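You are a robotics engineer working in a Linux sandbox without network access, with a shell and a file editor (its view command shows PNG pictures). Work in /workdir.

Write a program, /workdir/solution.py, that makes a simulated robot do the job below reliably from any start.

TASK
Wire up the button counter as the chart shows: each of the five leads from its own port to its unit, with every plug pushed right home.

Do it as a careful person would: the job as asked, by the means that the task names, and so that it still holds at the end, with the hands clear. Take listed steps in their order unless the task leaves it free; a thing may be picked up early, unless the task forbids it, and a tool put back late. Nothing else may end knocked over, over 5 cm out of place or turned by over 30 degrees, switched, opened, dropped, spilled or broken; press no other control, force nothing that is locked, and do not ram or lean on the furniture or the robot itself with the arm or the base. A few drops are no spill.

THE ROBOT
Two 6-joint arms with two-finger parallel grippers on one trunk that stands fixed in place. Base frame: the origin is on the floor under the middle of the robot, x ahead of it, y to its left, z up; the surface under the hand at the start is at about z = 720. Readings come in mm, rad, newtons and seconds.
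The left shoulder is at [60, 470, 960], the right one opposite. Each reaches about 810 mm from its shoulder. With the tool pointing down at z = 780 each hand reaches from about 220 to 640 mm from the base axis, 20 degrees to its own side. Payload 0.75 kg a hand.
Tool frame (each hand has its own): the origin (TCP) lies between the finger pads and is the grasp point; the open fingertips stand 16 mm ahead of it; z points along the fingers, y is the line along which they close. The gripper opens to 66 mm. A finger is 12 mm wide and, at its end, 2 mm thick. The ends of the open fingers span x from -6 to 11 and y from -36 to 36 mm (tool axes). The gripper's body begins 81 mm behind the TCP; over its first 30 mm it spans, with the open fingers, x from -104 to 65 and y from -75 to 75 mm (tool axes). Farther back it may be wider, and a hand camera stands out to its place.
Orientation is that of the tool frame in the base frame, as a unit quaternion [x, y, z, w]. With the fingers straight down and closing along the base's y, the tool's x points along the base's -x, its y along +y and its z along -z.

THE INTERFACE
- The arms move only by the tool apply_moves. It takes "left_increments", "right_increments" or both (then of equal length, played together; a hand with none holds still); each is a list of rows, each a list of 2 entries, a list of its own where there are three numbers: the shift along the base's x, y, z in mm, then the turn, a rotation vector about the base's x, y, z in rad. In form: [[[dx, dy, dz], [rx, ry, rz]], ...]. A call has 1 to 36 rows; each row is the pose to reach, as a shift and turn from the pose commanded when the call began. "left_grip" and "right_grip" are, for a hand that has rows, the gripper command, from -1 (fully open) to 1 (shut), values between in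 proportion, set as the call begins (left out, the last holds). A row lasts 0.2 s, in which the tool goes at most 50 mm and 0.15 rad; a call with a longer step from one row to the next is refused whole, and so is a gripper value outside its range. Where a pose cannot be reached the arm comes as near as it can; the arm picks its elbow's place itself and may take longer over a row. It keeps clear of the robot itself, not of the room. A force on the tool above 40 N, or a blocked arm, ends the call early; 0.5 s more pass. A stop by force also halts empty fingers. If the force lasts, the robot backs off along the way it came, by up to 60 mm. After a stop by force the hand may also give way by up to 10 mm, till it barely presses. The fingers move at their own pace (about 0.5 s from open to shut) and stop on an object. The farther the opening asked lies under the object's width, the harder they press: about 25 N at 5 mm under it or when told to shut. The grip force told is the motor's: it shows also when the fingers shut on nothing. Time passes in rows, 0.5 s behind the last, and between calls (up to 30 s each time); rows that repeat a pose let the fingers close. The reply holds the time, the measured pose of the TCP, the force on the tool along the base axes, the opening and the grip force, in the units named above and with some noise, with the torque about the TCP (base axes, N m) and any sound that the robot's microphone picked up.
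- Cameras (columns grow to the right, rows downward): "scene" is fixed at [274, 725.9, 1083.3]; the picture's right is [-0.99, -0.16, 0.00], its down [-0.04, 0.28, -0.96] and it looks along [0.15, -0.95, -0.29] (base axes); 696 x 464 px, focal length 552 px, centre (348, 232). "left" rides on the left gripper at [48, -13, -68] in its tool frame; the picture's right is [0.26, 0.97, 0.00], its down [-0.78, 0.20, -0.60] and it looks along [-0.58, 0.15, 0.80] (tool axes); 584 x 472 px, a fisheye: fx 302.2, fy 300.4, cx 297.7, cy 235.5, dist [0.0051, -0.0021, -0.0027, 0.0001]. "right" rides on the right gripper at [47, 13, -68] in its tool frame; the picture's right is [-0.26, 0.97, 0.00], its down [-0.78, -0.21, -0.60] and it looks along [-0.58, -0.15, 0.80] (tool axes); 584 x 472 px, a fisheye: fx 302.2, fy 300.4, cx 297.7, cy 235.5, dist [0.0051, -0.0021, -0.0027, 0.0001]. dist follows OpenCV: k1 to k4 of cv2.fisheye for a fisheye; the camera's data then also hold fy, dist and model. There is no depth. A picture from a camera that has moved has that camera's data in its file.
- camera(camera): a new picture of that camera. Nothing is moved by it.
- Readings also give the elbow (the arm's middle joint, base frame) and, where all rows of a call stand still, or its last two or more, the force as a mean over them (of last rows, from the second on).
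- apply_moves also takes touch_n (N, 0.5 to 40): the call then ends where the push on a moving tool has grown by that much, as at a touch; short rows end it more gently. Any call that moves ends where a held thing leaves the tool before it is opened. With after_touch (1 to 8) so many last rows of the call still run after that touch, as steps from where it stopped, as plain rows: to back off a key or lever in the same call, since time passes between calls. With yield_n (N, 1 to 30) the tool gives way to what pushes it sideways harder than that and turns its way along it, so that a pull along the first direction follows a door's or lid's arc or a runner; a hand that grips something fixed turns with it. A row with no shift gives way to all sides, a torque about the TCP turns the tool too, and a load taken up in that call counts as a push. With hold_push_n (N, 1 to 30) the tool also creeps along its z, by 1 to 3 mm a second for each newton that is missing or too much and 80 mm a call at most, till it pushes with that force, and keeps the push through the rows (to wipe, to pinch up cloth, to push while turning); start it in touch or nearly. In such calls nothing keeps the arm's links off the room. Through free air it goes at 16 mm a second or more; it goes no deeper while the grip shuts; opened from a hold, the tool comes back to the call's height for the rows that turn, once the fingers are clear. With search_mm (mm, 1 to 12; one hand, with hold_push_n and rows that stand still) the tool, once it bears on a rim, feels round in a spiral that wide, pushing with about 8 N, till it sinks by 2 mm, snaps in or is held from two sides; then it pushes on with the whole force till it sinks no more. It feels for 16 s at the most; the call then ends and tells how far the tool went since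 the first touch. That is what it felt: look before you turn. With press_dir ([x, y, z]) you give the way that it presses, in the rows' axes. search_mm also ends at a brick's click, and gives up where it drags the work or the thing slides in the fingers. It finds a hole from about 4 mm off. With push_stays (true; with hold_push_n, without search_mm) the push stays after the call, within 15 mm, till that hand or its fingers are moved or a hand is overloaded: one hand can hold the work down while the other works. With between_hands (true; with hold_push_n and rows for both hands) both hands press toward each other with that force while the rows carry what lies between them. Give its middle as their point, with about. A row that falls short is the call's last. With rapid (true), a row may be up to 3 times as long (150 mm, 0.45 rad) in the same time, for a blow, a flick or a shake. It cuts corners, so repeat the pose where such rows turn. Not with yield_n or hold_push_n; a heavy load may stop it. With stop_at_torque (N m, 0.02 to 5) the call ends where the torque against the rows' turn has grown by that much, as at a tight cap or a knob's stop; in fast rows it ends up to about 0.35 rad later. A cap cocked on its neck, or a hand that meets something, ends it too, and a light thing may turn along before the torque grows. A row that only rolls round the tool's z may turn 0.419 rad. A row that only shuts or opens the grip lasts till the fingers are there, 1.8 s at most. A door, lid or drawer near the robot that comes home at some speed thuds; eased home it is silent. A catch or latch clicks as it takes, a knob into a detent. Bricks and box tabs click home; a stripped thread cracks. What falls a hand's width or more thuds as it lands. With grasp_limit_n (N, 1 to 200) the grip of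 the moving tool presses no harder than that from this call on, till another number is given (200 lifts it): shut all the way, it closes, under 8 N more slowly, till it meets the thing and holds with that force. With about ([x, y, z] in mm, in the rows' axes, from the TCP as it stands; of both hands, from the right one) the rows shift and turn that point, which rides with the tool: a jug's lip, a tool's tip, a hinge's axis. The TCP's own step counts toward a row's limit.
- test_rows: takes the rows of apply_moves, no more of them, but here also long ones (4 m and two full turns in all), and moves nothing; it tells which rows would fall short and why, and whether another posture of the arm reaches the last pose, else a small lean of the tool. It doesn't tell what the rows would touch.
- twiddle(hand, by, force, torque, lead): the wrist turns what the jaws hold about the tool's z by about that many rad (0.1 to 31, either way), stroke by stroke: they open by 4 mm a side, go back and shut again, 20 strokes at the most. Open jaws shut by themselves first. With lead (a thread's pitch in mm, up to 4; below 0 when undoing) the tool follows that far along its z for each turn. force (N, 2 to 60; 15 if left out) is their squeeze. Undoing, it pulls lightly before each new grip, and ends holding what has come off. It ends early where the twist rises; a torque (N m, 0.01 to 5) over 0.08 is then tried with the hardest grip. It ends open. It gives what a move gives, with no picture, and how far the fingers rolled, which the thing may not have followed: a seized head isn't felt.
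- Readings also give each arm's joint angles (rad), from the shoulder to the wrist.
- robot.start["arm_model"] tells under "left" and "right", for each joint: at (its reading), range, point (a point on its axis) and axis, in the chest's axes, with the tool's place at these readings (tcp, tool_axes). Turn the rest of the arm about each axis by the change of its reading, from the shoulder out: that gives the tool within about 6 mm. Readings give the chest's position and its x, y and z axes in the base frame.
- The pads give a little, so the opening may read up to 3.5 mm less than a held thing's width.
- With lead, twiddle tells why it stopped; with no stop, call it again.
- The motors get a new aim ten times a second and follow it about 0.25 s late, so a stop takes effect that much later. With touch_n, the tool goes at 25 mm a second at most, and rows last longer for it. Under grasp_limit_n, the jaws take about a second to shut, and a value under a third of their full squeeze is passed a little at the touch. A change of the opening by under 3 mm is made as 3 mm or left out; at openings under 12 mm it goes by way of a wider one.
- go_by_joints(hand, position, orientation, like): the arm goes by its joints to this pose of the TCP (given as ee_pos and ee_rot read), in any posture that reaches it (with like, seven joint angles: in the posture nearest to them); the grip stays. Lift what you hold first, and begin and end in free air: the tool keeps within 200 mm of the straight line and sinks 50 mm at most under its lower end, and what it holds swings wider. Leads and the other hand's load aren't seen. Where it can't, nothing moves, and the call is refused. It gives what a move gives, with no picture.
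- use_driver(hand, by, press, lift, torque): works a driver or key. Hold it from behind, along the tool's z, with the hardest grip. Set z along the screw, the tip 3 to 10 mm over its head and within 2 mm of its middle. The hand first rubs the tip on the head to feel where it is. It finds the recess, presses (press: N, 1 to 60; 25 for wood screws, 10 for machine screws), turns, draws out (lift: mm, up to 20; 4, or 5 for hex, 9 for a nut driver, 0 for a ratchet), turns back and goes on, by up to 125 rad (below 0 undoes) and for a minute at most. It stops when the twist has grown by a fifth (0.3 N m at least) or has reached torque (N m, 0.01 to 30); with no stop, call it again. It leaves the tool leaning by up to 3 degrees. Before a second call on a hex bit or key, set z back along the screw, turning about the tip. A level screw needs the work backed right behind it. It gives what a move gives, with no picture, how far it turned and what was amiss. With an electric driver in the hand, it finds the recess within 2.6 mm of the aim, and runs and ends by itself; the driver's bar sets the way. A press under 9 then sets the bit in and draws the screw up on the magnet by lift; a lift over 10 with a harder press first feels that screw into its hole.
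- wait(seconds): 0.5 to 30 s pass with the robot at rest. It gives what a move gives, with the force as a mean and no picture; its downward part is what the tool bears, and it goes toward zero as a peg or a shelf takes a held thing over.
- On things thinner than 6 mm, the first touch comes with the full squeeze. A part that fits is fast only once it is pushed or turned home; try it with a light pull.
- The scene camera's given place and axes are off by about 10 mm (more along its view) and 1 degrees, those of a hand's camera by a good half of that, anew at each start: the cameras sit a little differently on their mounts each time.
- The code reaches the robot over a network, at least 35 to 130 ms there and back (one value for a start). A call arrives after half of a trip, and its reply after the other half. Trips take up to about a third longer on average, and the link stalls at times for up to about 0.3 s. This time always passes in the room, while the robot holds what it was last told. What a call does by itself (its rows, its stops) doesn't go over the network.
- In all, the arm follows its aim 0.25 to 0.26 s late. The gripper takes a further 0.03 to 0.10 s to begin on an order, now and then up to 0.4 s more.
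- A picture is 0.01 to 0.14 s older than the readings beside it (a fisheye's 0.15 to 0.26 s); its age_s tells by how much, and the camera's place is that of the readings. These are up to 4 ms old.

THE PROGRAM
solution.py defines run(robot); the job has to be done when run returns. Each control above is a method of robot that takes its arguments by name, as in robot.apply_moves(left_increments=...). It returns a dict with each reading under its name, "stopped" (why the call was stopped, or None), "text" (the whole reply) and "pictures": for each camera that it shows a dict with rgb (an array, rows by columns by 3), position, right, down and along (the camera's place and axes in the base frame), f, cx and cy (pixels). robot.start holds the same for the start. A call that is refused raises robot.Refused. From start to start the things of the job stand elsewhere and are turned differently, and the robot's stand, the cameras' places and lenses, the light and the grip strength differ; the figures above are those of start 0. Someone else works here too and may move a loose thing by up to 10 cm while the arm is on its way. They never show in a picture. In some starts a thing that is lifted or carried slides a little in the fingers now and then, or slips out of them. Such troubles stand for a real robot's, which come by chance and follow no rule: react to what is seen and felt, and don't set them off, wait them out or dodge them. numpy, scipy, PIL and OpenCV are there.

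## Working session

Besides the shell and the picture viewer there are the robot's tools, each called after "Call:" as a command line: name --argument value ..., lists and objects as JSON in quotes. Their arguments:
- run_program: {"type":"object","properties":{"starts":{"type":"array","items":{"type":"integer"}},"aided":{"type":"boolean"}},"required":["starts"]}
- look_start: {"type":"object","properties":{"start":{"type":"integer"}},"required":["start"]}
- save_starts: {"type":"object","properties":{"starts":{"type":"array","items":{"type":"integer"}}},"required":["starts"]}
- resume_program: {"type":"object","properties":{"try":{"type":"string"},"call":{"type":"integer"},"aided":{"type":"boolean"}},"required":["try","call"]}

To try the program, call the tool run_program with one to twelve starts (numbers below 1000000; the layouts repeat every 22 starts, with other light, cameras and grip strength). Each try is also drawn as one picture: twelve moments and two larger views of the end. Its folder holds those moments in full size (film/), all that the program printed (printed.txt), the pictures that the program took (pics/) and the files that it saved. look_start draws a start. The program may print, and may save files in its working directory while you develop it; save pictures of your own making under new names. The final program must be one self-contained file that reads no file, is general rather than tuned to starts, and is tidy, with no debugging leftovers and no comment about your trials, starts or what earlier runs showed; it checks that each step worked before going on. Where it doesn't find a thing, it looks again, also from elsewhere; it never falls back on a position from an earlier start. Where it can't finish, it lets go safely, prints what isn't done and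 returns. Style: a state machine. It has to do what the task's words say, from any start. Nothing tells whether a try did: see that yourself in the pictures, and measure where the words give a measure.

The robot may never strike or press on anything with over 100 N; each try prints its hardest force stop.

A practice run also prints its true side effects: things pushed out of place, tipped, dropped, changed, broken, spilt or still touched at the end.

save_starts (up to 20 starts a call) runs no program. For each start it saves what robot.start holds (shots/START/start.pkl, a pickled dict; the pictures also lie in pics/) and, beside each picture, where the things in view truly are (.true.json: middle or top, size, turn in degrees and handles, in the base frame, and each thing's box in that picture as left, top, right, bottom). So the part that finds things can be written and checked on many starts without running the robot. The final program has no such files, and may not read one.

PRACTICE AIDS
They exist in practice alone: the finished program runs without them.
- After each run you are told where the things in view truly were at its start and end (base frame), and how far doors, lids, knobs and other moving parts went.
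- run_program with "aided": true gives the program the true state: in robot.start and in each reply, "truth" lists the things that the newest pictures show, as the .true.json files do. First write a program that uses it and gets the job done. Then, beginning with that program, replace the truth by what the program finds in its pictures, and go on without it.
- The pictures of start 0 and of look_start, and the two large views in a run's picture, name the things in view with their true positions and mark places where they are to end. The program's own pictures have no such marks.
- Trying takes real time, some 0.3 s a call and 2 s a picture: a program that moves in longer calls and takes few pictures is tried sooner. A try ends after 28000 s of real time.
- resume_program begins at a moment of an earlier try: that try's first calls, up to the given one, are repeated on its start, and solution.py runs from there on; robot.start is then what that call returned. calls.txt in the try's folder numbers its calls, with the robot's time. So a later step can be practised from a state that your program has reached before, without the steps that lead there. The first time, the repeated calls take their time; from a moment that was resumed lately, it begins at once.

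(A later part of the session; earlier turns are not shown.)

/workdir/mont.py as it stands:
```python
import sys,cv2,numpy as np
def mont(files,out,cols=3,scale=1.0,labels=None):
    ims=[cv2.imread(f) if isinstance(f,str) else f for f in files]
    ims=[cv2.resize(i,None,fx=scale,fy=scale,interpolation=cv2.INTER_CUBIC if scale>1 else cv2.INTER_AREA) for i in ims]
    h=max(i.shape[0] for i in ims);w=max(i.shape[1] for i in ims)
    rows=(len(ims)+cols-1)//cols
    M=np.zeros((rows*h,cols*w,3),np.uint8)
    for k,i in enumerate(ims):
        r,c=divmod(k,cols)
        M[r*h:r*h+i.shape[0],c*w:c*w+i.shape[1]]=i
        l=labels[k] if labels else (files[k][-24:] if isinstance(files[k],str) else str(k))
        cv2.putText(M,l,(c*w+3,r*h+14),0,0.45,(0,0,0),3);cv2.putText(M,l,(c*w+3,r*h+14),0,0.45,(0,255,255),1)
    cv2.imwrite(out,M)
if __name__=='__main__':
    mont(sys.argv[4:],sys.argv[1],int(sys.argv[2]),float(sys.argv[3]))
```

View /workdir/tmp/m.png

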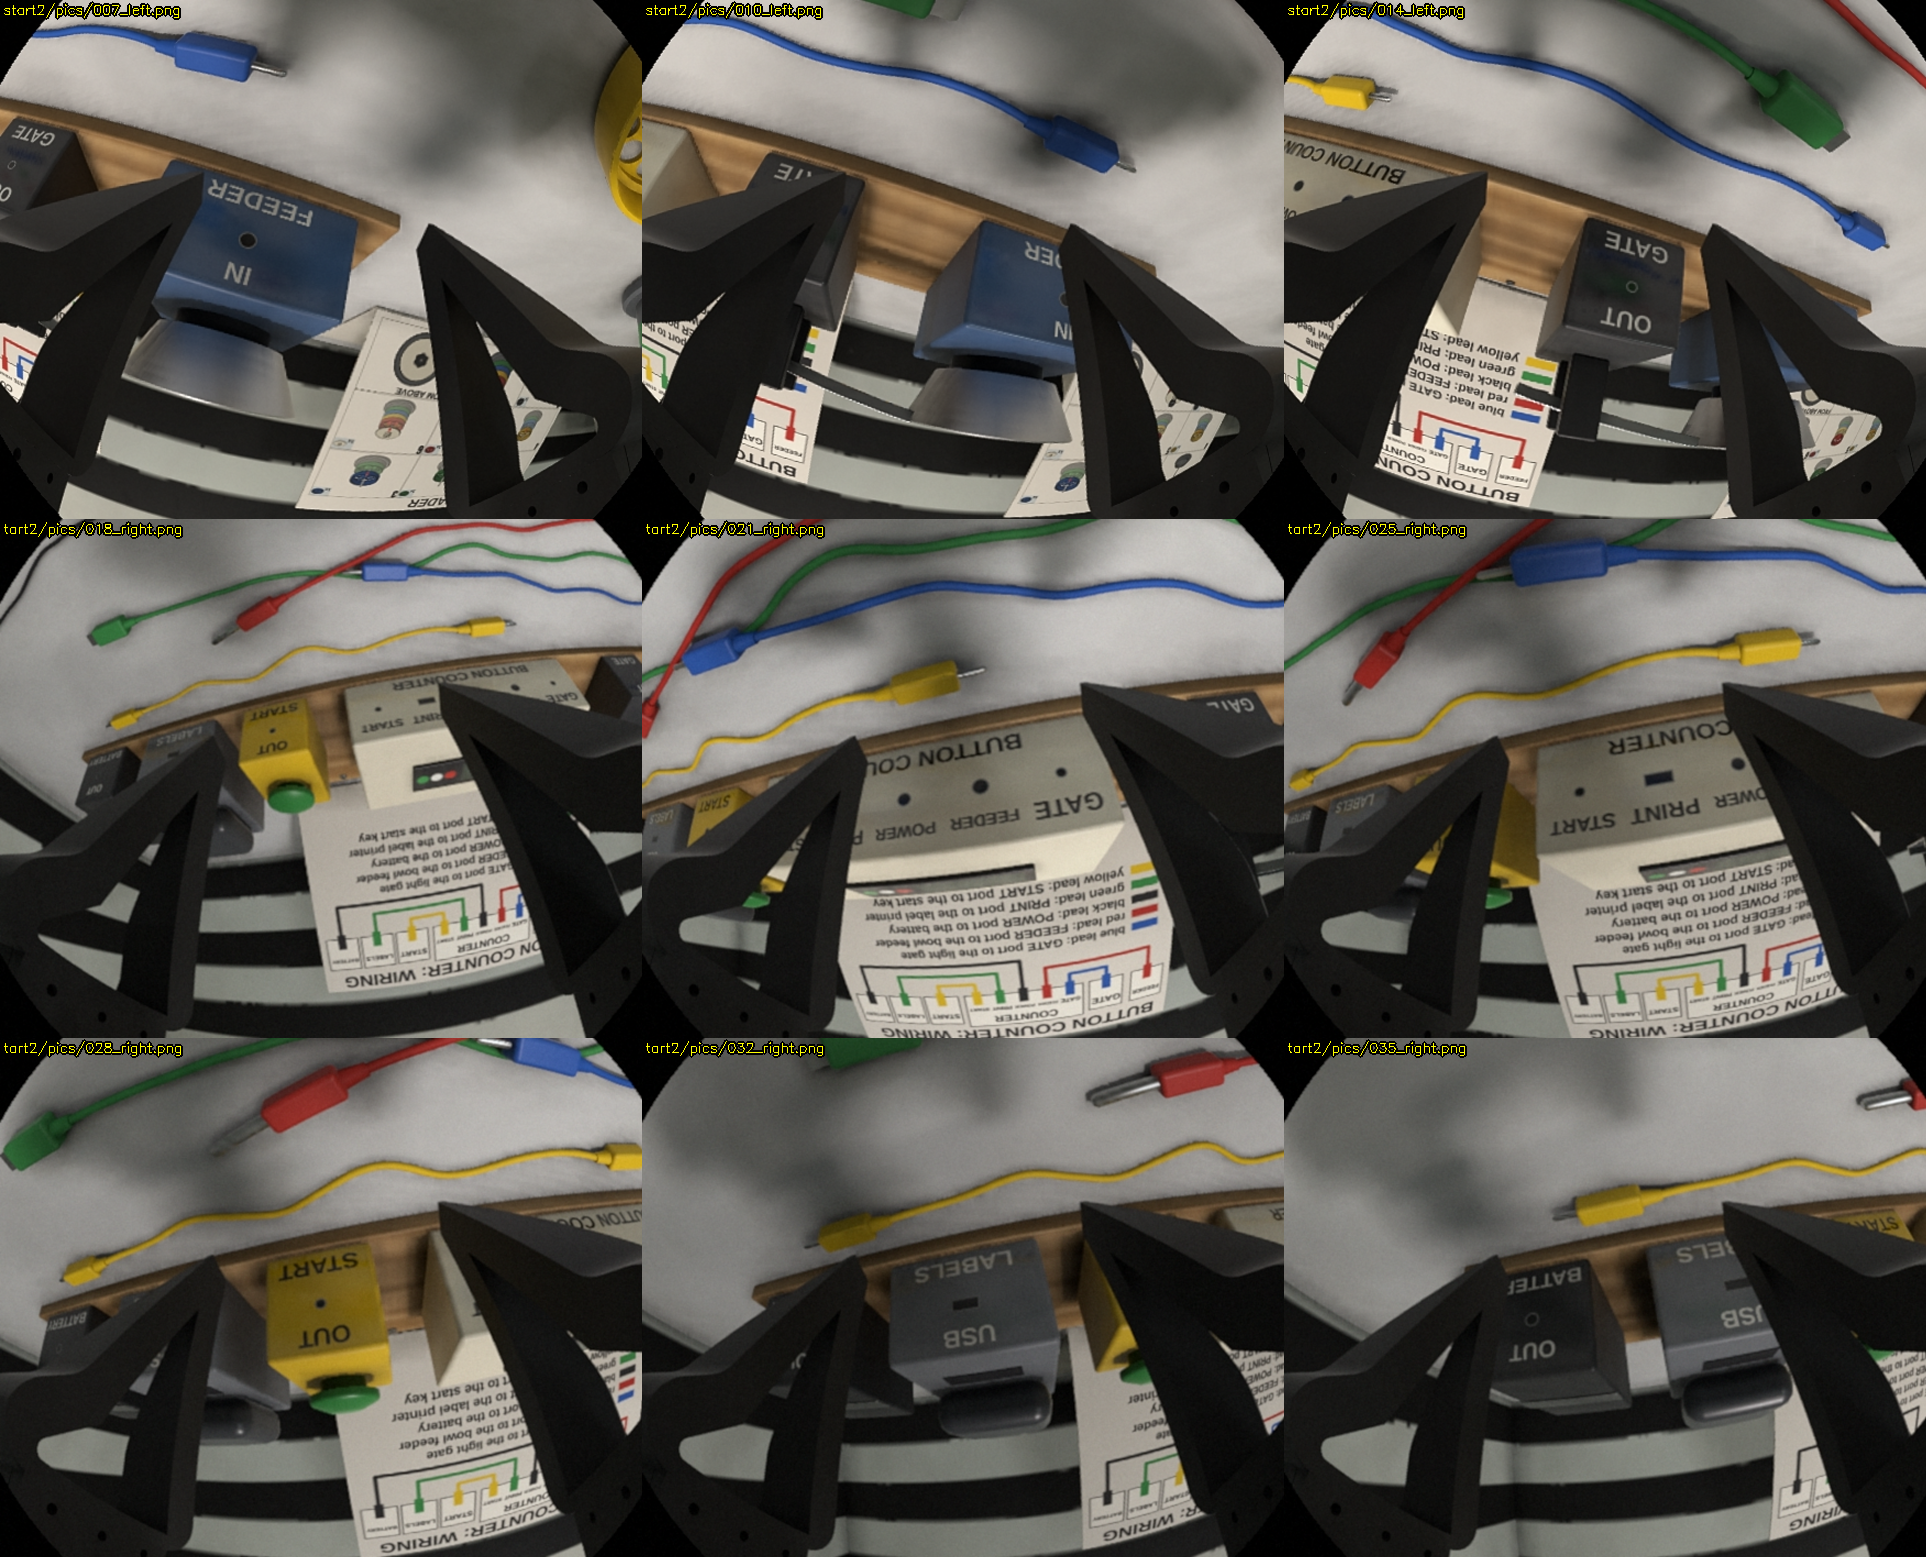

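```bash
cd /workdir; cat > dev.py <<'E'
import numpy as np, pickle, os, sys
from scipy.spatial.transform import Rotation as Ro
np.set_printoptions(precision=1,suppress=True,linewidth=200)
def tool(yaw,lean,roll=0):
    return Ro.from_euler('ZYX',[yaw,-lean,roll],degrees=True).as_matrix()@np.diag([-1.,1,-1])
def grip_of(w): return float(np.clip(1-2*w/66,-1,1))
class H:
    def __init__(s,robot): s.r=robot; s.last=robot.start; s.LOG=[('start',robot.start,None)]
    def pose(s,h): return np.array(s.last[h+'_ee_pos'],float),Ro.from_quat(s.last[h+'_ee_rot']).as_matrix()
    def rel(s,h,d,rv=(0,0,0),n=None,hold=1,grip=None,**kw):
        d=np.array(d,float);rv=np.array(rv,float)
        if n is None: n=int(max(1,np.ceil(max(np.linalg.norm(d)/30,np.linalg.norm(rv)/0.1))))
        rows=[[list(d*(i+1)/n),list(rv*(i+1)/n)] for i in range(n)]
        rows+= [rows[-1]]*hold
        if grip is not None: kw[h+'_grip']=grip_of(grip)
        s.last=s.r.apply_moves(**{h+'_increments':rows},**kw); return s.last
    def show(s,h,tag=''):
        p0,R0=s.pose(h);l=s.last
        print(tag,h,p0,np.array(Ro.from_matrix(R0@np.diag([-1.,1,-1])).as_euler('ZYX',degrees=True)),l['stopped'],'F',l[h+'_force'],'w',l[h+'_grip_width'],l[h+'_grasp_force'],[x for x in l['text'].split('\n') if not x.startswith(('left','right','chest','time'))])
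    def go(s,h,p,R,it=1,**kw):
        for i in range(it):
            p0,R0=s.pose(h)
            s.rel(h,np.array(p)-p0,Ro.from_matrix(R@R0.T).as_rotvec(),**kw)
        p0,R0=s.pose(h)
        print(h,'go',np.round(p),'err',np.round(p0-p,1),np.round(np.degrees(Ro.from_matrix(R0@R.T).as_rotvec()),1),s.last['stopped'],s.last[h+'_force'])
    def pic(s,c,tag=''):
        r=s.r.camera(camera=c); s.LOG.append((c,dict(s.last),r,tag)); return r
    def save(s): pickle.dump(s.LOG,open('log.pkl','wb'))
E
cat > solution.py <<'E'
import sys; sys.path.insert(0,'/workdir')
from dev import *
def run(robot):
    a=H(robot)
    T=[t for t in robot.start['truth'] if t['name']=='yellow plug'] if isinstance(robot.start['truth'],list) else robot.start['truth']
    print(T)
    c=np.array([499,-114,726.]);hd=89
    R=tool(hd,25)
    h='right'
    g=c-R@np.array([0,0,11.])
    a.go(h,g+[0,0,100],R,2,grip=66); a.pic(h)
    a.go(h,g+[0,0,40],R,2,grip=36); a.pic(h)
    a.go(h,g+[0,0,15],R,2); a.pic(h)
    a.rel(h,[0,0,-25],n=10,touch_n=4); a.show(h,'touch'); a.pic(h)
    a.rel(h,[0,0,0],grip=0,hold=2); a.show(h,'shut'); a.pic(h); a.pic('scene')
    a.rel(h,[0,0,60]); a.show(h,'lift'); r=a.pic(h); print([t for t in r['truth'] if t['name']=='yellow plug'])
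    a.go(h,[480,-160,800],tool(0,25),2); r=a.pic(h); print([t for t in r['truth'] if t['name']=='yellow plug']); a.show(h)
    a.go(h,[490,-160,775],tool(0,25),2); r=a.pic(h); print([t for t in r['truth'] if t['name']=='yellow plug']); a.show(h); a.pic('scene')
    a.go('left',[440,0,830],tool(-60,40),2); a.pic('left')
    a.save()
E
```

```text
(no output)
```

Call:
run_program --starts '[3]' --aided true

```text
start 3: the program ran to its end; ended at 28 s after 26 calls; force stops 0; side effects: count yellow lead a is still touched; picture: runs/005_start3/film.png
truly, at the start (base frame, mm): blue lead middle [423.0, -44.0, 722.0]; blue plug middle [422.0, 142.0, 726.0], turned 0.0 degrees; blue plug middle [424.0, -230.0, 726.0], turned -180.0 degrees; red lead middle [345.0, -2.0, 722.0]; red plug middle [323.0, 271.0, 726.0], turned 5.0 degrees; red plug middle [367.0, -276.0, 726.0], turned -175.0 degrees; black lead middle [307.0, -248.0, 722.0]; black plug middle [292.0, 55.0, 726.0], turned 3.0 degrees; black plug middle [323.0, -551.0, 726.0], turned -177.0 degrees; green lead middle [405.0, -291.0, 722.0]; green plug middle [375.0, -49.0, 726.0], turned 7.0 degrees; green plug middle [435.0, -532.0, 726.0], turned -173.0 degrees; yellow lead middle [497.0, -290.0, 722.0]; yellow plug middle [499.0, -114.0, 726.0], turned -1.0 degrees; yellow plug middle [495.0, -466.0, 726.0], turned 179.0 degrees; new sieve middle [387.0, 390.0, 733.0], turned -90.0 degrees
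truly, at the end (base frame, mm): blue lead middle [423.0, -44.0, 722.0]; blue plug middle [422.0, 142.0, 726.0], turned 0.0 degrees; blue plug middle [424.0, -230.0, 726.0], turned -180.0 degrees; red lead middle [345.0, -2.0, 722.0]; red plug middle [323.0, 271.0, 726.0], turned 5.0 degrees; red plug middle [367.0, -276.0, 726.0], turned -175.0 degrees; black lead middle [307.0, -248.0, 722.0]; black plug middle [292.0, 55.0, 726.0], turned 3.0 degrees; black plug middle [323.0, -551.0, 726.0], turned -177.0 degrees; green lead middle [404.0, -291.0, 722.0]; green plug middle [375.0, -49.0, 726.0], turned 7.0 degrees; green plug middle [435.0, -532.0, 726.0], turned -173.0 degrees; yellow lead middle [418.0, -259.0, 733.0]; yellow plug middle [492.0, -155.0, 762.0], turned -89.0 degrees; yellow plug middle [470.0, -414.0, 726.0], turned -152.0 degrees; wiring chart middle [822.0, -132.0, 853.0], turned -87.0 degrees
[{'name': 'yellow plug', 'centre': [499.0, -114.0, 726.0], 'size': [13.0, 12.0, 56.0], 'yaw': -1.0, 'tilt': 90, 'foot_top_z': [720.0, 732.0]}, {'name': 'yellow plug', 'centre': [495.0, -466.0, 726.0], 'size': [13.0, 12.0, 56.0], 'yaw': 179.0, 'tilt': 90, 'foot_top_z': [720.0, 732.0]}]
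right go [ 499. -119.  836.] err [ 1.6 -2.4 -0.1] [ 0.1 -0.   0.1] None [-5.5, -4.1, 0.1]
right go [ 499. -119.  776.] err [-1.7 -0.1 -3.4] [-0.   0.   0.1] None [3.4, 1.1, 0.5]
right go [ 499. -119.  751.] err [-0.6  0.  -0.7] [-0.2  0.   0.1] None [-1.6, -1.5, 1.0]
touch right [ 497.4 -119.3  738.5] [ 88.9 -24.6   0.3] stopped in row 7 (right hand): the force on the tool changed by as much as was asked; the commanded pose now lies on the row's line, as far along as the tool got F [-2.9, -0.9, 2.1] w 36.0 0.1 ["stopped in row 7 (right hand): the force on the tool changed by as much as was asked; the commanded pose now lies on the row's line, as far along as the tool got"]
shut right [ 498.6 -118.8  738.5] [ 88.9 -24.7  -0.1] None F [-0.1, 1.2, 0.3] w 12.0 28.3 []
lift right [ 496.8 -119.4  788.6] [ 88.7 -24.2   0.9] None F [2.2, 0.4, -3.4] w 12.0 28.2 []
[{'name': 'yellow plug', 'centre': [497.0, -114.0, 776.0], 'size': [13.0, 12.0, 56.0], 'yaw': -1.0, 'tilt': 90, 'foot_top_z': [770.0, 782.0]}, {'name': 'yellow plug', 'centre': [495.0, -461.0, 726.0], 'size': [13.0, 12.0, 56.0], 'yaw': 180.0, 'tilt': 90, 'foot_top_z': [720.0, 732.0]}]
right go [ 480 -160  800] err [0.9 7.8 4.9] [ 0.4 -0.8  0.4] None [1.1, 1.6, 0.6]
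[{'name': 'yellow plug', 'centre': [482.0, -147.0, 793.0], 'size': [13.0, 12.0, 56.0], 'yaw': -88.0, 'tilt': 92, 'foot_top_z': [786.0, 800.0]}, {'name': 'yellow plug', 'centre': [470.0, -415.0, 726.0], 'size': [13.0, 12.0, 56.0], 'yaw': -152.0, 'tilt': 90, 'foot_top_z': [720.0, 732.0]}]
 right [ 480.9 -152.2  804.9] [  0.3 -25.8   0.4] None F [1.1, 1.6, 0.6] w 12.0 27.4 []
right go [ 490 -160  775] err [-0.4 -0.9 -2. ] [ 0.   0.3 -0.2] None [-4.2, -3.3, 1.0]
[{'name': 'yellow plug', 'centre': [491.0, -156.0, 761.0], 'size': [13.0, 12.0, 56.0], 'yaw': -89.0, 'tilt': 90, 'foot_top_z': [755.0, 768.0]}, {'name': 'yellow plug', 'centre': [470.0, -414.0, 726.0], 'size': [13.0, 12.0, 56.0], 'yaw': -152.0, 'tilt': 90, 'foot_top_z': [720.0, 732.0]}]
 right [ 489.6 -160.9  773. ] [ -0.2 -24.7   0.1] None F [-4.2, -3.3, 1.0] w 12.0 27.7 []
left go [440   0 830] err [0.6 0.6 0.3] [-0.2  0.1 -0.2] None [-0.5, 0.1, 0.6]
```

```bash
cd /workdir; python3 mont.py tmp/m.png 4 0.8 $(ls runs/005_start3/pics/*.png | grep -v 000_ )
```

```text
(no output)
```

View /workdir/tmp/m.png

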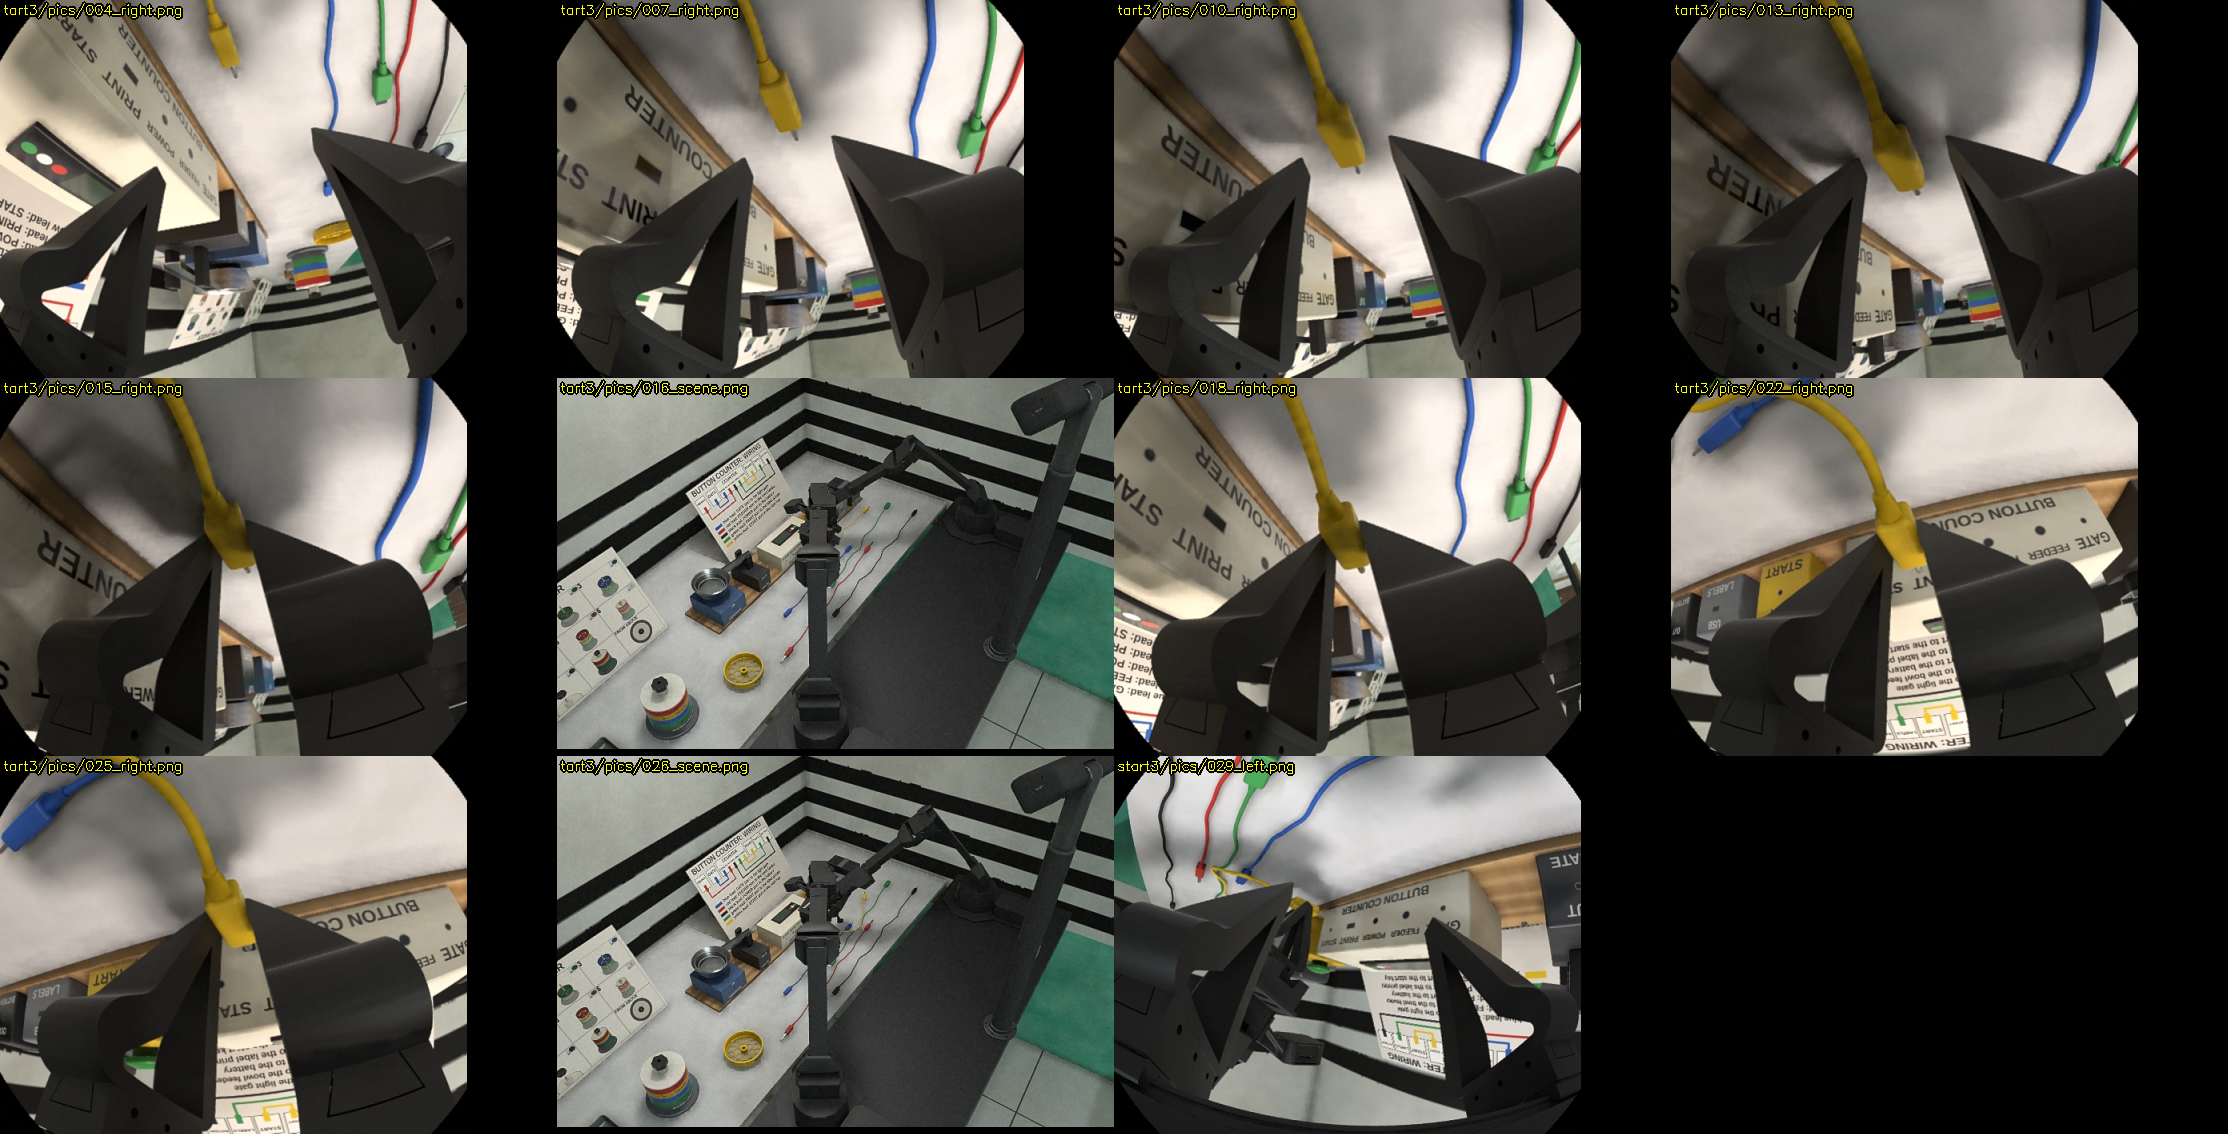

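```bash
cd /workdir; cat > solution.py <<'E'
import sys; sys.path.insert(0,'/workdir')
from dev import *
def run(robot):
    a=H(robot)
    rng=np.random.default_rng(0)
    a.go('left',[380,300,950],tool(0,15))
    h='right'
    for y in range(-440,-10,45):
        a.go(h,[470,y,790],tool(rng.uniform(-15,15),25),1,hold=2); a.pic(h)
    for y in range(-30,-480,-60):
        a.go(h,[430,y,830],tool(rng.uniform(-25,25),25),1,hold=2); a.pic(h)
    for y in range(-440,-10,100):
        a.go(h,[440,y,930],tool(rng.uniform(-25,25),15),1,hold=2); a.pic(h)
    for y,yaw in [(-100,90),(-200,60),(-300,90),(-300,30),(-200,-30),(-250,-60),(-300,-90),(-400,-90)]:
        a.go(h,[420,y,840],tool(yaw,20),1,hold=2); a.pic(h)
    for y in [-400,-280,-160]:
        a.go(h,[540,y,960],tool(0,5),1,hold=2); a.pic(h)
    a.go(h,[380,-350,950],tool(0,15))
    h='left'
    for y in range(300,-10,-45):
        a.go(h,[470,y,790],tool(rng.uniform(-15,15),27),1,hold=2); a.pic(h)
    for y in range(-20,330,60):
        a.go(h,[430,y,830],tool(rng.uniform(-25,25),25),1,hold=2); a.pic(h)
    for y in range(300,-10,-100):
        a.go(h,[440,y,930],tool(rng.uniform(-25,25),15),1,hold=2); a.pic(h)
    for y,yaw in [(100,-90),(200,-60),(300,-90),(300,-30),(200,30),(200,60),(200,90),(300,90)]:
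        a.go(h,[420,y,840],tool(yaw,20),1,hold=2); a.pic(h)
    for y in [300,180]:
        a.go(h,[540,y,980],tool(0,5),1,hold=2); a.pic(h)
    a.save()
E
```

```text
(no output)
```

Call:
run_program --starts '[3,13]' --aided true

```text
start 3: the program ran to its end; ended at 144 s after 124 calls; force stops 0; side effects: none; picture: runs/006_start3/film.png
truly, at the start (base frame, mm): blue lead middle [423.0, -44.0, 722.0]; blue plug middle [422.0, 142.0, 726.0], turned 0.0 degrees; blue plug middle [424.0, -230.0, 726.0], turned -180.0 degrees; red lead middle [345.0, -2.0, 722.0]; red plug middle [323.0, 271.0, 726.0], turned 5.0 degrees; red plug middle [367.0, -276.0, 726.0], turned -175.0 degrees; black lead middle [307.0, -248.0, 722.0]; black plug middle [292.0, 55.0, 726.0], turned 3.0 degrees; black plug middle [323.0, -551.0, 726.0], turned -177.0 degrees; green lead middle [405.0, -291.0, 722.0]; green plug middle [375.0, -49.0, 726.0], turned 7.0 degrees; green plug middle [435.0, -532.0, 726.0], turned -173.0 degrees; yellow lead middle [497.0, -290.0, 722.0]; yellow plug middle [499.0, -114.0, 726.0], turned -1.0 degrees; yellow plug middle [495.0, -466.0, 726.0], turned 179.0 degrees; new sieve middle [387.0, 390.0, 733.0], turned -90.0 degrees
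truly, at the end (base frame, mm): blue lead middle [423.0, -44.0, 722.0]; blue plug middle [422.0, 142.0, 726.0], turned 0.0 degrees; blue plug middle [424.0, -230.0, 726.0], turned -180.0 degrees; red lead middle [345.0, -2.0, 722.0]; red plug middle [323.0, 271.0, 726.0], turned 5.0 degrees; red plug middle [367.0, -276.0, 726.0], turned -175.0 degrees; black lead middle [307.0, -248.0, 722.0]; black plug middle [292.0, 55.0, 726.0], turned 3.0 degrees; black plug middle [323.0, -551.0, 726.0], turned -177.0 degrees; green lead middle [405.0, -291.0, 722.0]; green plug middle [375.0, -49.0, 726.0], turned 7.0 degrees; green plug middle [435.0, -532.0, 726.0], turned -173.0 degrees; yellow lead middle [497.0, -290.0, 722.0]; yellow plug middle [499.0, -114.0, 726.0], turned -1.0 degrees; yellow plug middle [495.0, -466.0, 726.0], turned 179.0 degrees; new sieve middle [387.0, 390.0, 733.0], turned -90.0 degrees
8  2.1 -0.2] None [-5.7, 0.5, -1.5]
right go [ 540 -280  960] err [ 0.4 -2.8 -2.7] [-0.   0.3  0.3] None [-6.7, -2.9, -1.3]
right go [ 540 -160  960] err [1.6 0.8 1.1] [-0.3 -0.4  0.1] None [-8.9, -6.2, -1.6]
right go [ 380 -350  950] err [1.7 2.9 4. ] [ 0.7 -0.2 -0.3] None [3.6, 3.0, 0.6]
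left go [470 300 790] err [-5.4  0.8  2. ] [ 0.  -0.1 -0.6] None [-3.0, 0.8, 2.0]
left go [470 255 790] err [ 2.8  3.5 -2. ] [ 0.1 -0.2  0.7] None [-3.7, 2.0, 1.7]
left go [470 210 790] err [1.1 1.8 0.4] [-0.4  0.2  0.1] None [-3.7, 3.1, 1.5]
left go [470 165 790] err [ 0.3  0.5 -3.3] [ 0.9 -0.4 -0.7] None [-3.5, 3.6, 1.2]
left go [470 120 790] err [-1.2  0.5  0.3] [-0.2 -0.1  0.8] None [-3.7, 5.6, 0.8]
left go [470  75 790] err [ 0.3  0.3 -1.6] [0.1 0.  0.1] None [-4.4, 5.5, 0.8]
left go [470  30 790] err [ 0.3 -0.2 -0.2] [-0.2  0.1  0. ] None [-4.3, 6.9, 1.4]
left go [430 -20 830] err [ 1.7 -1.8  0.9] [ 0.6  0.2 -0.7] None [-3.7, 6.3, 0.9]
left go [430  40 830] err [ -2.2  -1.8 -10.5] [0.3 0.7 0.5] None [4.1, -5.7, -2.0]
left go [430 100 830] err [0.5 0.3 3.3] [-0.8  0.6 -0.2] None [3.5, -5.6, -2.2]
left go [430 160 830] err [-0.7 -3.3  0.6] [ 0.8 -0.6 -0.7] None [2.1, -2.8, -1.8]
left go [430 220 830] err [1.4 0.7 3.4] [-0.6 -0.1  0.8] None [2.5, -2.5, -2.6]
left go [430 280 830] err [-0.6 -2.   2.5] [-0.3  0.6 -0.2] None [2.2, -2.7, -2.2]
left go [440 300 930] err [-2.4  1.6 -6.3] [ 0.1  0.5 -0.1] None [0.2, -0.1, -3.4]
left go [440 200 930] err [2.9 1.6 9. ] [ 0.7 -1.1 -0. ] None [-3.8, 4.8, -0.7]
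left go [440 100 930] err [ 1.   1.9 -1.5] [ 0.3 -0.3  0.1] None [-4.5, 5.0, -0.6]
left go [440   0 930] err [ 2.1 -0.9 -1.6] [-0.1  0.5  0.7] None [-7.1, 8.5, -1.6]
left go [420 100 840] err [-4.1 -2.5 -1.8] [ 0.   2.4 -0.9] None [3.7, -3.3, -1.2]
left go [420 200 840] err [ 0.1 -1.5  1. ] [ 0.8 -0.3 -0.3] None [4.8, -2.6, -3.4]
left go [420 300 840] err [ 0.6 -0.1  3. ] [-1.   0.8  0.5] None [2.4, -1.6, -0.9]
left go [420 300 840] err [ 1.5  3.4 -0.3] [1.7 0.2 0. ] None [4.8, -0.8, -1.9]
left go [420 200 840] err [-0.1  2.8  2.3] [ 1.7 -0.4  0.2] None [-1.6, 1.8, 1.0]
left go [420 200 840] err [-1.2 -1.9  0.5] [ 0.4 -0.4 -0.7] None [-3.4, 3.3, 0.4]
left go [420 200 840] err [-1.2 -2.7 -0.4] [ 0.8  0.1 -0.2] None [-4.3, 3.6, 0.2]
left go [420 300 840] err [ 1.  -1.6 -6.2] [0.  0.2 0.9] None [5.2, -2.3, -1.4]
left go [540 300 980] err [ 0.4 -0.8  3.6] [-0.7  2.4  0.2] None [-6.6, 2.7, -2.1]
left go [540 180 980] err [ 0.9  1.3 -1.7] [ 0.   0.2 -0.3] None [-5.9, 4.4, -1.4]

start 13: the program ran to its end; ended at 136 s after 124 calls; force stops 0; side effects: none; picture: runs/006_start13/film.png
truly, at the start (base frame, mm): blue lead middle [451.0, 66.0, 722.0]; blue plug middle [455.0, 252.0, 726.0], turned -1.0 degrees; blue plug middle [447.0, -120.0, 726.0], turned 179.0 degrees; red lead middle [310.0, -39.0, 722.0]; red plug middle [281.0, 234.0, 726.0], turned 6.0 degrees; red plug middle [339.0, -311.0, 726.0], turned -174.0 degrees; black lead middle [386.0, -273.0, 722.0]; black plug middle [404.0, 29.0, 726.0], turned -6.0 degrees; black plug middle [368.0, -577.0, 726.0], turned 177.0 degrees; green lead middle [441.0, -301.0, 722.0]; green plug middle [411.0, -59.0, 726.0], turned 5.0 degrees; green plug middle [475.0, -542.0, 726.0],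 turned -172.0 degrees; yellow lead middle [488.0, -182.0, 722.0]; yellow plug middle [475.0, -6.0, 726.0], turned 4.0 degrees; yellow plug middle [501.0, -357.0, 726.0], turned -176.0 degrees
truly, at the end (base frame, mm): blue lead middle [451.0, 66.0, 722.0]; blue plug middle [455.0, 252.0, 726.0], turned -1.0 degrees; blue plug middle [447.0, -120.0, 726.0], turned 179.0 degrees; red lead middle [310.0, -39.0, 722.0]; red plug middle [281.0, 234.0, 726.0], turned 6.0 degrees; red plug middle [339.0, -311.0, 726.0], turned -174.0 degrees; black lead middle [386.0, -273.0, 722.0]; black plug middle [404.0, 29.0, 726.0], turned -6.0 degrees; black plug middle [368.0, -577.0, 726.0], turned 177.0 degrees; green lead middle [441.0, -301.0, 722.0]; green plug middle [411.0, -59.0, 726.0], turned 5.0 degrees; green plug middle [475.0, -542.0, 726.0], turned -172.0 degrees; yellow lead middle [488.0, -182.0, 722.0]; yellow plug middle [475.0, -6.0, 726.0], turned 4.0 degrees; yellow plug middle [501.0, -357.0, 726.0], turned -176.0 degrees; new sieve middle [387.0, 390.0, 733.0], turned -90.0 degrees
.4] [ 0.8  2.1 -0.2] None [-6.4, -0.4, -0.7]
right go [ 540 -280  960] err [-1.4 -1.8  1.8] [-0.3 -0.   0.7] None [-6.0, -1.9, -1.3]
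right go [ 540 -160  960] err [-0.5 -1.9 -2.6] [-0.3 -0.2 -0. ] None [-9.2, -6.8, -2.7]
right go [ 380 -350  950] err [5.5 2.5 5.1] [ 0.4 -0.1 -0.4] None [3.7, 2.4, 0.4]
left go [470 300 790] err [-5.5 -0.8  0. ] [ 0.3  0.2 -0.7] None [-2.4, 1.3, 2.6]
left go [470 255 790] err [2.6 3.1 0.7] [-0.1 -0.2  0.6] None [-2.1, 1.4, 1.5]
left go [470 210 790] err [ 1.6 -0.2 -1.3] [0.1 0.1 0.2] None [-3.7, 2.7, 1.5]
left go [470 165 790] err [-0.5 -1.3  1.9] [ 0.6 -0.2 -0.4] None [-3.7, 3.7, 0.5]
left go [470 120 790] err [ 0.2  3.8 -2.2] [ 0.1 -0.2  0.6] None [-3.7, 4.9, 2.1]
left go [470  75 790] err [ 2.9 -1.4 -2.1] [-0.3  0.2 -0.1] None [-2.5, 3.1, 1.3]
left go [470  30 790] err [-0.6 -0.1 -0.5] [0.2 0.  0.1] None [-4.3, 5.9, 1.0]
left go [430 -20 830] err [2.1 3.  0.7] [ 0.4 -0.1 -0.9] None [-4.9, 9.2, 0.4]
left go [430  40 830] err [-4.4 -4.  -7.5] [0.1 0.8 1.1] None [3.5, -5.9, -2.3]
left go [430 100 830] err [ 0.4 -2.   2.6] [-0.6  0.4 -0.3] None [3.2, -5.0, -1.1]
left go [430 160 830] err [-1.2 -1.9  1. ] [ 0.6 -0.7 -1.1] None [3.6, -4.1, -2.8]
left go [430 220 830] err [2.5 0.9 3. ] [-0.1  0.2  1.2] None [3.1, -3.7, -2.9]
left go [430 280 830] err [-2.1 -2.4  1.6] [-0.7  0.2 -0.2] None [2.9, -3.3, -2.2]
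left go [440 300 930] err [-1.2  1.7 -7.3] [ 0.5  0.9 -0.3] None [-0.8, 0.9, -2.8]
left go [440 200 930] err [3.  3.3 9.1] [ 0.5 -1.1 -0.3] None [-4.2, 3.1, -0.8]
left go [440 100 930] err [ 1.   0.4 -3.3] [ 0.3 -0.  -0. ] None [-4.3, 5.3, -1.3]
left go [440   0 930] err [ 1.7 -2.5  0.2] [-0.1  0.3  1. ] None [-6.0, 8.9, -2.8]
left go [420 100 840] err [-2.1 -1.4  1.7] [ 0.1  2.3 -0.7] None [3.1, -2.2, -0.2]
left go [420 200 840] err [-2.3  0.  -2.8] [ 0.5 -0.3 -0.6] None [4.1, -2.6, -1.2]
left go [420 300 840] err [-1.9  0.4  2. ] [-0.5  1.   0.7] None [0.1, -0.4, -1.3]
left go [420 300 840] err [4.3 1.6 0.3] [ 1.9 -0.1  0.2] None [3.3, -0.7, -2.8]
left go [420 200 840] err [0.5 1.7 3.4] [ 2.  -0.4 -0.6] None [-2.8, 3.6, 0.7]
left go [420 200 840] err [-1.9 -3.6 -0.8] [ 0.3 -0.7 -0.1] None [-0.5, 1.2, 1.2]
left go [420 200 840] err [-1.3  1.1 -0.3] [0.3 0.1 0. ] None [-2.8, 3.3, 0.9]
left go [420 300 840] err [ 1.9 -0.8 -2.3] [0.4 0.3 0.7] None [2.2, -2.4, -0.8]
left go [540 300 980] err [-0.5 -2.5 -0.4] [-1.   2.4  0.2] None [-7.1, 1.8, -1.7]
left go [540 180 980] err [ 2.6 -2.9  0.3] [ 0.5 -0.  -0.4] None [-9.3, 5.8, -3.5]
```

```bash
cd /workdir; cat > geo.py <<'E'
import numpy as np, cv2, pickle
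from scipy.spatial.transform import Rotation as Ro
np.set_printoptions(precision=2,suppress=True,linewidth=200)
class Cam:
    def __init__(s,p):
        s.rgb=p['rgb']; s.t=np.array(p['position'],float)
        s.R=Ro.from_matrix(np.array([p['right'],p['down'],p['along']]).T).as_matrix()
        s.fx=p['f']; s.fy=p.get('fy',p['f']); s.cx=p['cx']; s.cy=p['cy']; s.k=np.array(p['dist']) if 'dist' in p else None
    def pc(s,X):
        if s.k is None: return np.stack([s.fx*X[...,0]/X[...,2]+s.cx,s.fy*X[...,1]/X[...,2]+s.cy],-1)
        r=np.hypot(X[...,0],X[...,1])+1e-9; th=np.arctan2(r,X[...,2]); t2=th*th; k=s.k
        d=th*(1+t2*(k[0]+t2*(k[1]+t2*(k[2]+t2*k[3]))))/r
        return np.stack([s.fx*d*X[...,0]+s.cx,s.fy*d*X[...,1]+s.cy],-1)
    def proj(s,X): return s.pc((np.asarray(X)-s.t)@s.R)
    def rc(s,uv):
        uv=np.asarray(uv,float); x=(uv[...,0]-s.cx)/s.fx; y=(uv[...,1]-s.cy)/s.fy
        d=np.hypot(x,y)+1e-9
        if s.k is None: th=np.arctan(d)
        else:
            th=d.copy();k=s.k
            for i in range(6):
                t2=th*th; th=d/(1+t2*(k[0]+t2*(k[1]+t2*(k[2]+t2*k[3]))))
        return np.stack([np.sin(th)*x/d,np.sin(th)*y/d,np.cos(th)],-1)
    def ray(s,uv): return s.rc(uv)@s.R.T
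    def warp(s,X,img=None,interp=cv2.INTER_LINEAR):
        uv=s.proj(X).astype(np.float32)
        return cv2.remap(s.rgb if img is None else img,uv[...,0],uv[...,1],interp)
def load(run):
    L=pickle.load(open(f'runs/{run}/log.pkl','rb'))
    out=[]
    for e in L[1:]:
        c=Cam(e[2]['pictures'][e[0]]); c.name=e[0]; c.rd=e[1]; c.truth=e[2].get('truth'); c.tag=e[3]
        out.append(c)
    return L[0][1],out
E
cat > sfm.py <<'E'
from geo import *
import sys
from scipy.optimize import least_squares
from scipy.sparse import lil_matrix
from scipy.spatial import cKDTree
run=sys.argv[1]
st,C=load(run)
masks={}
for h in ['left','right']:
    S=np.array([c.rgb.max(2) for c in C if c.name==h]); m=np.percentile(S,90,axis=0)>85
    masks[h]=cv2.erode(m.astype(np.uint8),np.ones((9,9)))*255
sift=cv2.SIFT_create(contrastThreshold=0.015)
XP=575
F=[]
for c in C:
    ys=np.arange(c.t[1]+330,c.t[1]-330,-0.4); zs=np.arange(900,700,-0.4)
    Y,Z=np.meshgrid(ys,zs); X=np.stack([np.full_like(Y,XP),Y,Z],-1)
    im=c.warp(X,interp=cv2.INTER_CUBIC); m=c.warp(X,masks[c.name])
    g=cv2.cvtColor(im,cv2.COLOR_RGB2GRAY); g=(np.sqrt(g/255.)*255).astype(np.uint8)
    kp,de=sift.detectAndCompute(g,m)
    P=np.array([[XP,ys[0]-0.4*(k.pt[0]-.25),zs[0]-0.4*(k.pt[1]-.25)] for k in kp]); 
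    F.append((c.proj(P),de,P))
bf=cv2.BFMatcher()
par={}
def find(a):
    while par.setdefault(a,a)!=a: par[a]=par[par[a]]; a=par[a]
    return a
for i in range(len(C)):
    for j in range(i):
        if np.linalg.norm(C[i].t-C[j].t)>260: continue
        ms=[m[0] for m in bf.knnMatch(F[i][1],F[j][1],k=2) if m[0].distance<0.75*m[1].distance]
        if len(ms)<12: continue
        a=np.array([m.queryIdx for m in ms]);b=np.array([m.trainIdx for m in ms])
        ra=C[i].ray(F[i][0][a]);rb=C[j].ray(F[j][0][b])
        na=ra[:,1:]/ra[:,:1];nb=rb[:,1:]/rb[:,:1]
        E,inl=cv2.findEssentialMat(na,nb,np.eye(3),cv2.RANSAC,0.999,0.004)
        if E is None or inl.sum()<14: continue
        inl=inl.ravel()>0
        for x,y in zip(a[inl],b[inl]): par[find((i,x))]=find((j,y))
tr={}
for a in list(par): tr.setdefault(find(a),[]).append(a)
tracks=[t for t in tr.values() if len(t)>=3 and len({a[0] for a in t})==len(t)]
print(len(tracks),'tracks')
pickle.dump([[(i,F[i][0][k]) for i,k in t] for t in tracks],open(f'tmp/tracks_{run}.pkl','wb'))
pickle.dump(masks,open(f'tmp/masks_{run}.pkl','wb'))
E
time python3 sfm.py 006_start3; time python3 sfm.py 006_start13
```

```text
2388 tracks
2152 tracks
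real	1m11.279s
user	1m17.946s
sys	0m2.642s

real	1m9.655s
user	1m15.847s
sys	0m2.236s
```

```bash
cd /workdir; cat > ba.py <<'E'
from geo import *
import sys
import scipy.sparse as sp, scipy.sparse.linalg as sl
run=sys.argv[1]
st,C=load(run); tracks=pickle.load(open(f'tmp/tracks_{run}.pkl','rb'))
ci=np.array([i for t in tracks for i,_ in t]); pi=np.array([k for k,t in enumerate(tracks) for _ in t]); uv=np.array([u for t in tracks for _,u in t])
rc=np.array([C[i].rc(u) for i,u in zip(ci,uv)])
R0=np.array([c.R for c in C]); t0=np.array([c.t for c in C]); R=R0.copy(); t=t0.copy()
d=np.einsum('nij,nj->ni',R[ci],rc); P=np.zeros((len(tracks),3))
for k in range(len(tracks)):
    m=pi==k; A=np.eye(3)[None]-d[m][:,:,None]*d[m][:,None,:]
    g=(t[ci[m]]+d[m]*((600-t[ci[m],0])/d[m][:,0])[:,None]).mean(0)
    P[k]=np.linalg.solve(A.sum(0)+1e-2*np.eye(3),np.einsum('nij,nj->i',A,t[ci[m]])+1e-2*g)
P0=P.copy()
def res(R,t,P):
    X=np.einsum('nji,nj->ni',R[ci],P[pi]-t[ci]); return 300*(X/np.linalg.norm(X,axis=1)[:,None]-rc)
n=len(ci);nc=len(C)
for it,sc in enumerate([20,10,10,5,5,3,3,2,2,1,1,1,.5,.5,.5,.5,.5,.5]):
    r=res(R,t,P); e=np.linalg.norm(r,axis=1); w=1/np.sqrt(1+(e/sc)**2)/0.5
    rows=[];cols=[];vals=[]
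    for k in range(9):
        v=np.zeros(3);v[k%3]=1e-4
        if k<3: r2=res(Ro.from_rotvec(v).as_matrix()@R,t,P); col=ci*6+k
        elif k<6: r2=res(R,t+v,P); col=ci*6+k
        else: r2=res(R,t,P+v); col=nc*6+pi*3+k-6
        J=(r2-r)/1e-4*w[:,None]
        for a in range(3): rows.append(np.arange(n)*3+a);cols.append(col);vals.append(J[:,a])
    J=sp.csr_matrix((np.concatenate(vals),(np.concatenate(rows),np.concatenate(cols))),shape=(3*n,nc*6+len(P)*3))
    wp=np.r_[np.tile([1/0.06]*3+[1/5.]*3,nc),np.full(len(P)*3,1/300.)]**2
    rp=np.r_[np.c_[Ro.from_matrix(R@R0.transpose(0,2,1)).as_rotvec(),t-t0].ravel(),(P-P0).ravel()*0]
    dx=-sl.spsolve((J.T@J+sp.diags(wp)).tocsc(),J.T@(r*w[:,None]).ravel()+wp*rp)
    dc=dx[:nc*6].reshape(-1,6); R=Ro.from_rotvec(dc[:,:3]).as_matrix()@R; t=t+dc[:,3:]; P=P+dx[nc*6:].reshape(-1,3)
print(it,np.median(e),np.mean(e<1))
for i,c in enumerate(C):
    print(i,c.name,np.round(c.t),(e[ci==i]<1).sum(),t[i]-t0[i],np.degrees(Ro.from_matrix(R[i]@R0[i].T).as_rotvec()),np.degrees(Ro.from_matrix(R0[i].T@R[i]).as_rotvec())) if i%2==0 else 0
good=np.array([np.sum(e[pi==k]<1)>=5 for k in range(len(P))])
pickle.dump((R,t,P[good],np.array([(e[ci==i]<1).sum() for i in range(nc)])),open(f'tmp/ba_{run}.pkl','wb'))
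E
time python3 ba.py 006_start3
```

```text
17 0.164298186023055 0.8852739726027398
0 right [ 395. -432.  835.] 88 [-0.9  -3.42  0.8 ] [-0.98 -0.95 -1.94] [-1.32 -1.97  0.15]
2 right [ 404. -320.  829.] 94 [-0.07  1.33 -1.  ] [ 0.19 -0.29 -1.42] [-0.31 -1.08  0.94]
4 right [ 398. -261.  832.] 407 [ 0.04  1.46 -1.89] [ 0.02 -0.43 -1.58] [-0.6  -1.3   0.79]
6 right [ 398. -161.  830.] 553 [ 1.34  3.51 -3.34] [ 0.2  -0.17 -1.52] [-0.29 -1.19  0.93]
8 right [398. -71. 830.] 668 [ 2.79  5.27 -4.72] [ 0.25 -0.14 -1.54] [-0.24 -1.2   0.98]
10 right [359. -34. 861.] 405 [ 1.93  6.54 -4.63] [ 0.18 -0.11 -1.64] [-0.29 -1.33  0.95]
12 right [ 362. -158.  878.] 558 [ 0.74  4.47 -1.96] [ 0.1  -0.25 -1.64] [-0.46 -1.32  0.89]
14 right [ 358. -268.  870.] 427 [-0.53  2.83 -0.86] [-0.03 -0.46 -1.63] [-0.65 -1.36  0.77]
16 right [ 359. -402.  872.] 215 [-1.73 -2.25  1.  ] [-1.11 -0.9  -2.09] [-1.08 -2.29 -0.04]
18 right [ 380. -420.  978.] 24 [0.8  0.75 3.35] [-0.95 -0.71 -1.86] [-1.12 -1.76  0.71]
20 right [ 388. -204.  981.] 84 [3.53 5.71 0.08] [-0.08 -0.56 -1.69] [-0.6  -1.13  1.24]
22 right [378. -37. 981.] 138 [ 4.4   8.09 -2.5 ] [-0.04 -0.29 -1.88] [-0.42 -1.44  1.17]
24 right [ 373. -252.  880.] 162 [-0.27 -0.94 -0.89] [-0.75 -0.86 -2.1 ] [-0.24 -2.36  0.26]
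26 right [ 359. -324.  888.] 388 [-1.04  0.09  0.27] [-0.57 -0.84 -1.89] [-0.75 -1.97  0.41]
28 right [ 396. -181.  886.] 53 [ 4.38  4.25 -3.27] [ 0.28 -1.02 -1.58] [-0.17 -0.73  1.75]
30 right [ 438. -331.  884.] 6 [ 0.74 -0.97  1.06] [-0.9  -1.58 -0.29] [-0.49  0.77  1.6 ]
32 right [ 488. -271. 1020.] 0 [0. 0. 0.] [0. 0. 0.] [0. 0. 0.]
34 left [400. 286. 826.] 137 [-2.49 -6.37 -1.65] [-0.86 -0.18 -0.19] [ 0.11 -0.55 -0.7 ]
36 left [405. 205. 825.] 100 [-4.31 -4.17 -0.2 ] [-0.86 -0.27 -0.27] [-0.08 -0.66 -0.66]
38 left [409.  93. 825.] 92 [ -2.84 -10.91   2.07] [-0.65 -0.47 -0.14] [-0.08 -0.5  -0.64]
40 left [406.  14. 825.] 193 [-5.68 -9.38  3.18] [-0.67 -0.46 -0.  ] [-0.23 -0.38 -0.68]
42 left [364.  33. 857.] 290 [-6.75 -4.44  3.79] [-0.66 -0.41 -0.04] [-0.3  -0.41 -0.58]
44 left [368. 134. 866.] 160 [-3.19 -7.28  1.96] [-0.68 -0.41 -0.16] [-0.08 -0.52 -0.61]
46 left [365. 279. 870.] 87 [-3.28 -0.58 -1.97] [-0.86 -0.31 -0.21] [-0.22 -0.65 -0.65]
48 left [392. 172. 985.] 83 [ 2.55 -7.02  5.04] [-0.43 -0.25  0.01] [ 0.03 -0.3  -0.4 ]
50 left [385.  -5. 976.] 139 [-3.86 -4.16  9.31] [-0.42 -0.39  0.21] [-0.34 -0.15 -0.48]
52 left [380. 246. 884.] 98 [-0.78 14.11  0.42] [-0.88  0.01 -0.13] [-0.62 -0.5  -0.41]
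54 left [364. 324. 883.] 76 [-2.19  4.88 -1.32] [-0.86 -0.21 -0.12] [-0.43 -0.56 -0.55]
56 left [398. 140. 882.] 29 [  6.39 -11.91   0.55] [ 0.   -0.55 -0.58] [-0.11 -0.79 -0.11]
58 left [434. 238. 876.] 1 [ 0.6  -1.17 -0.1 ] [-1.68 -0.57 -3.65] [ 2.07 -2.96  1.85]
60 left [ 494.  171. 1035.] 0 [0. 0. 0.] [0. 0. 0.] [0. 0. 0.]
real	1m14.722s
user	1m10.889s
sys	0m2.568s
```

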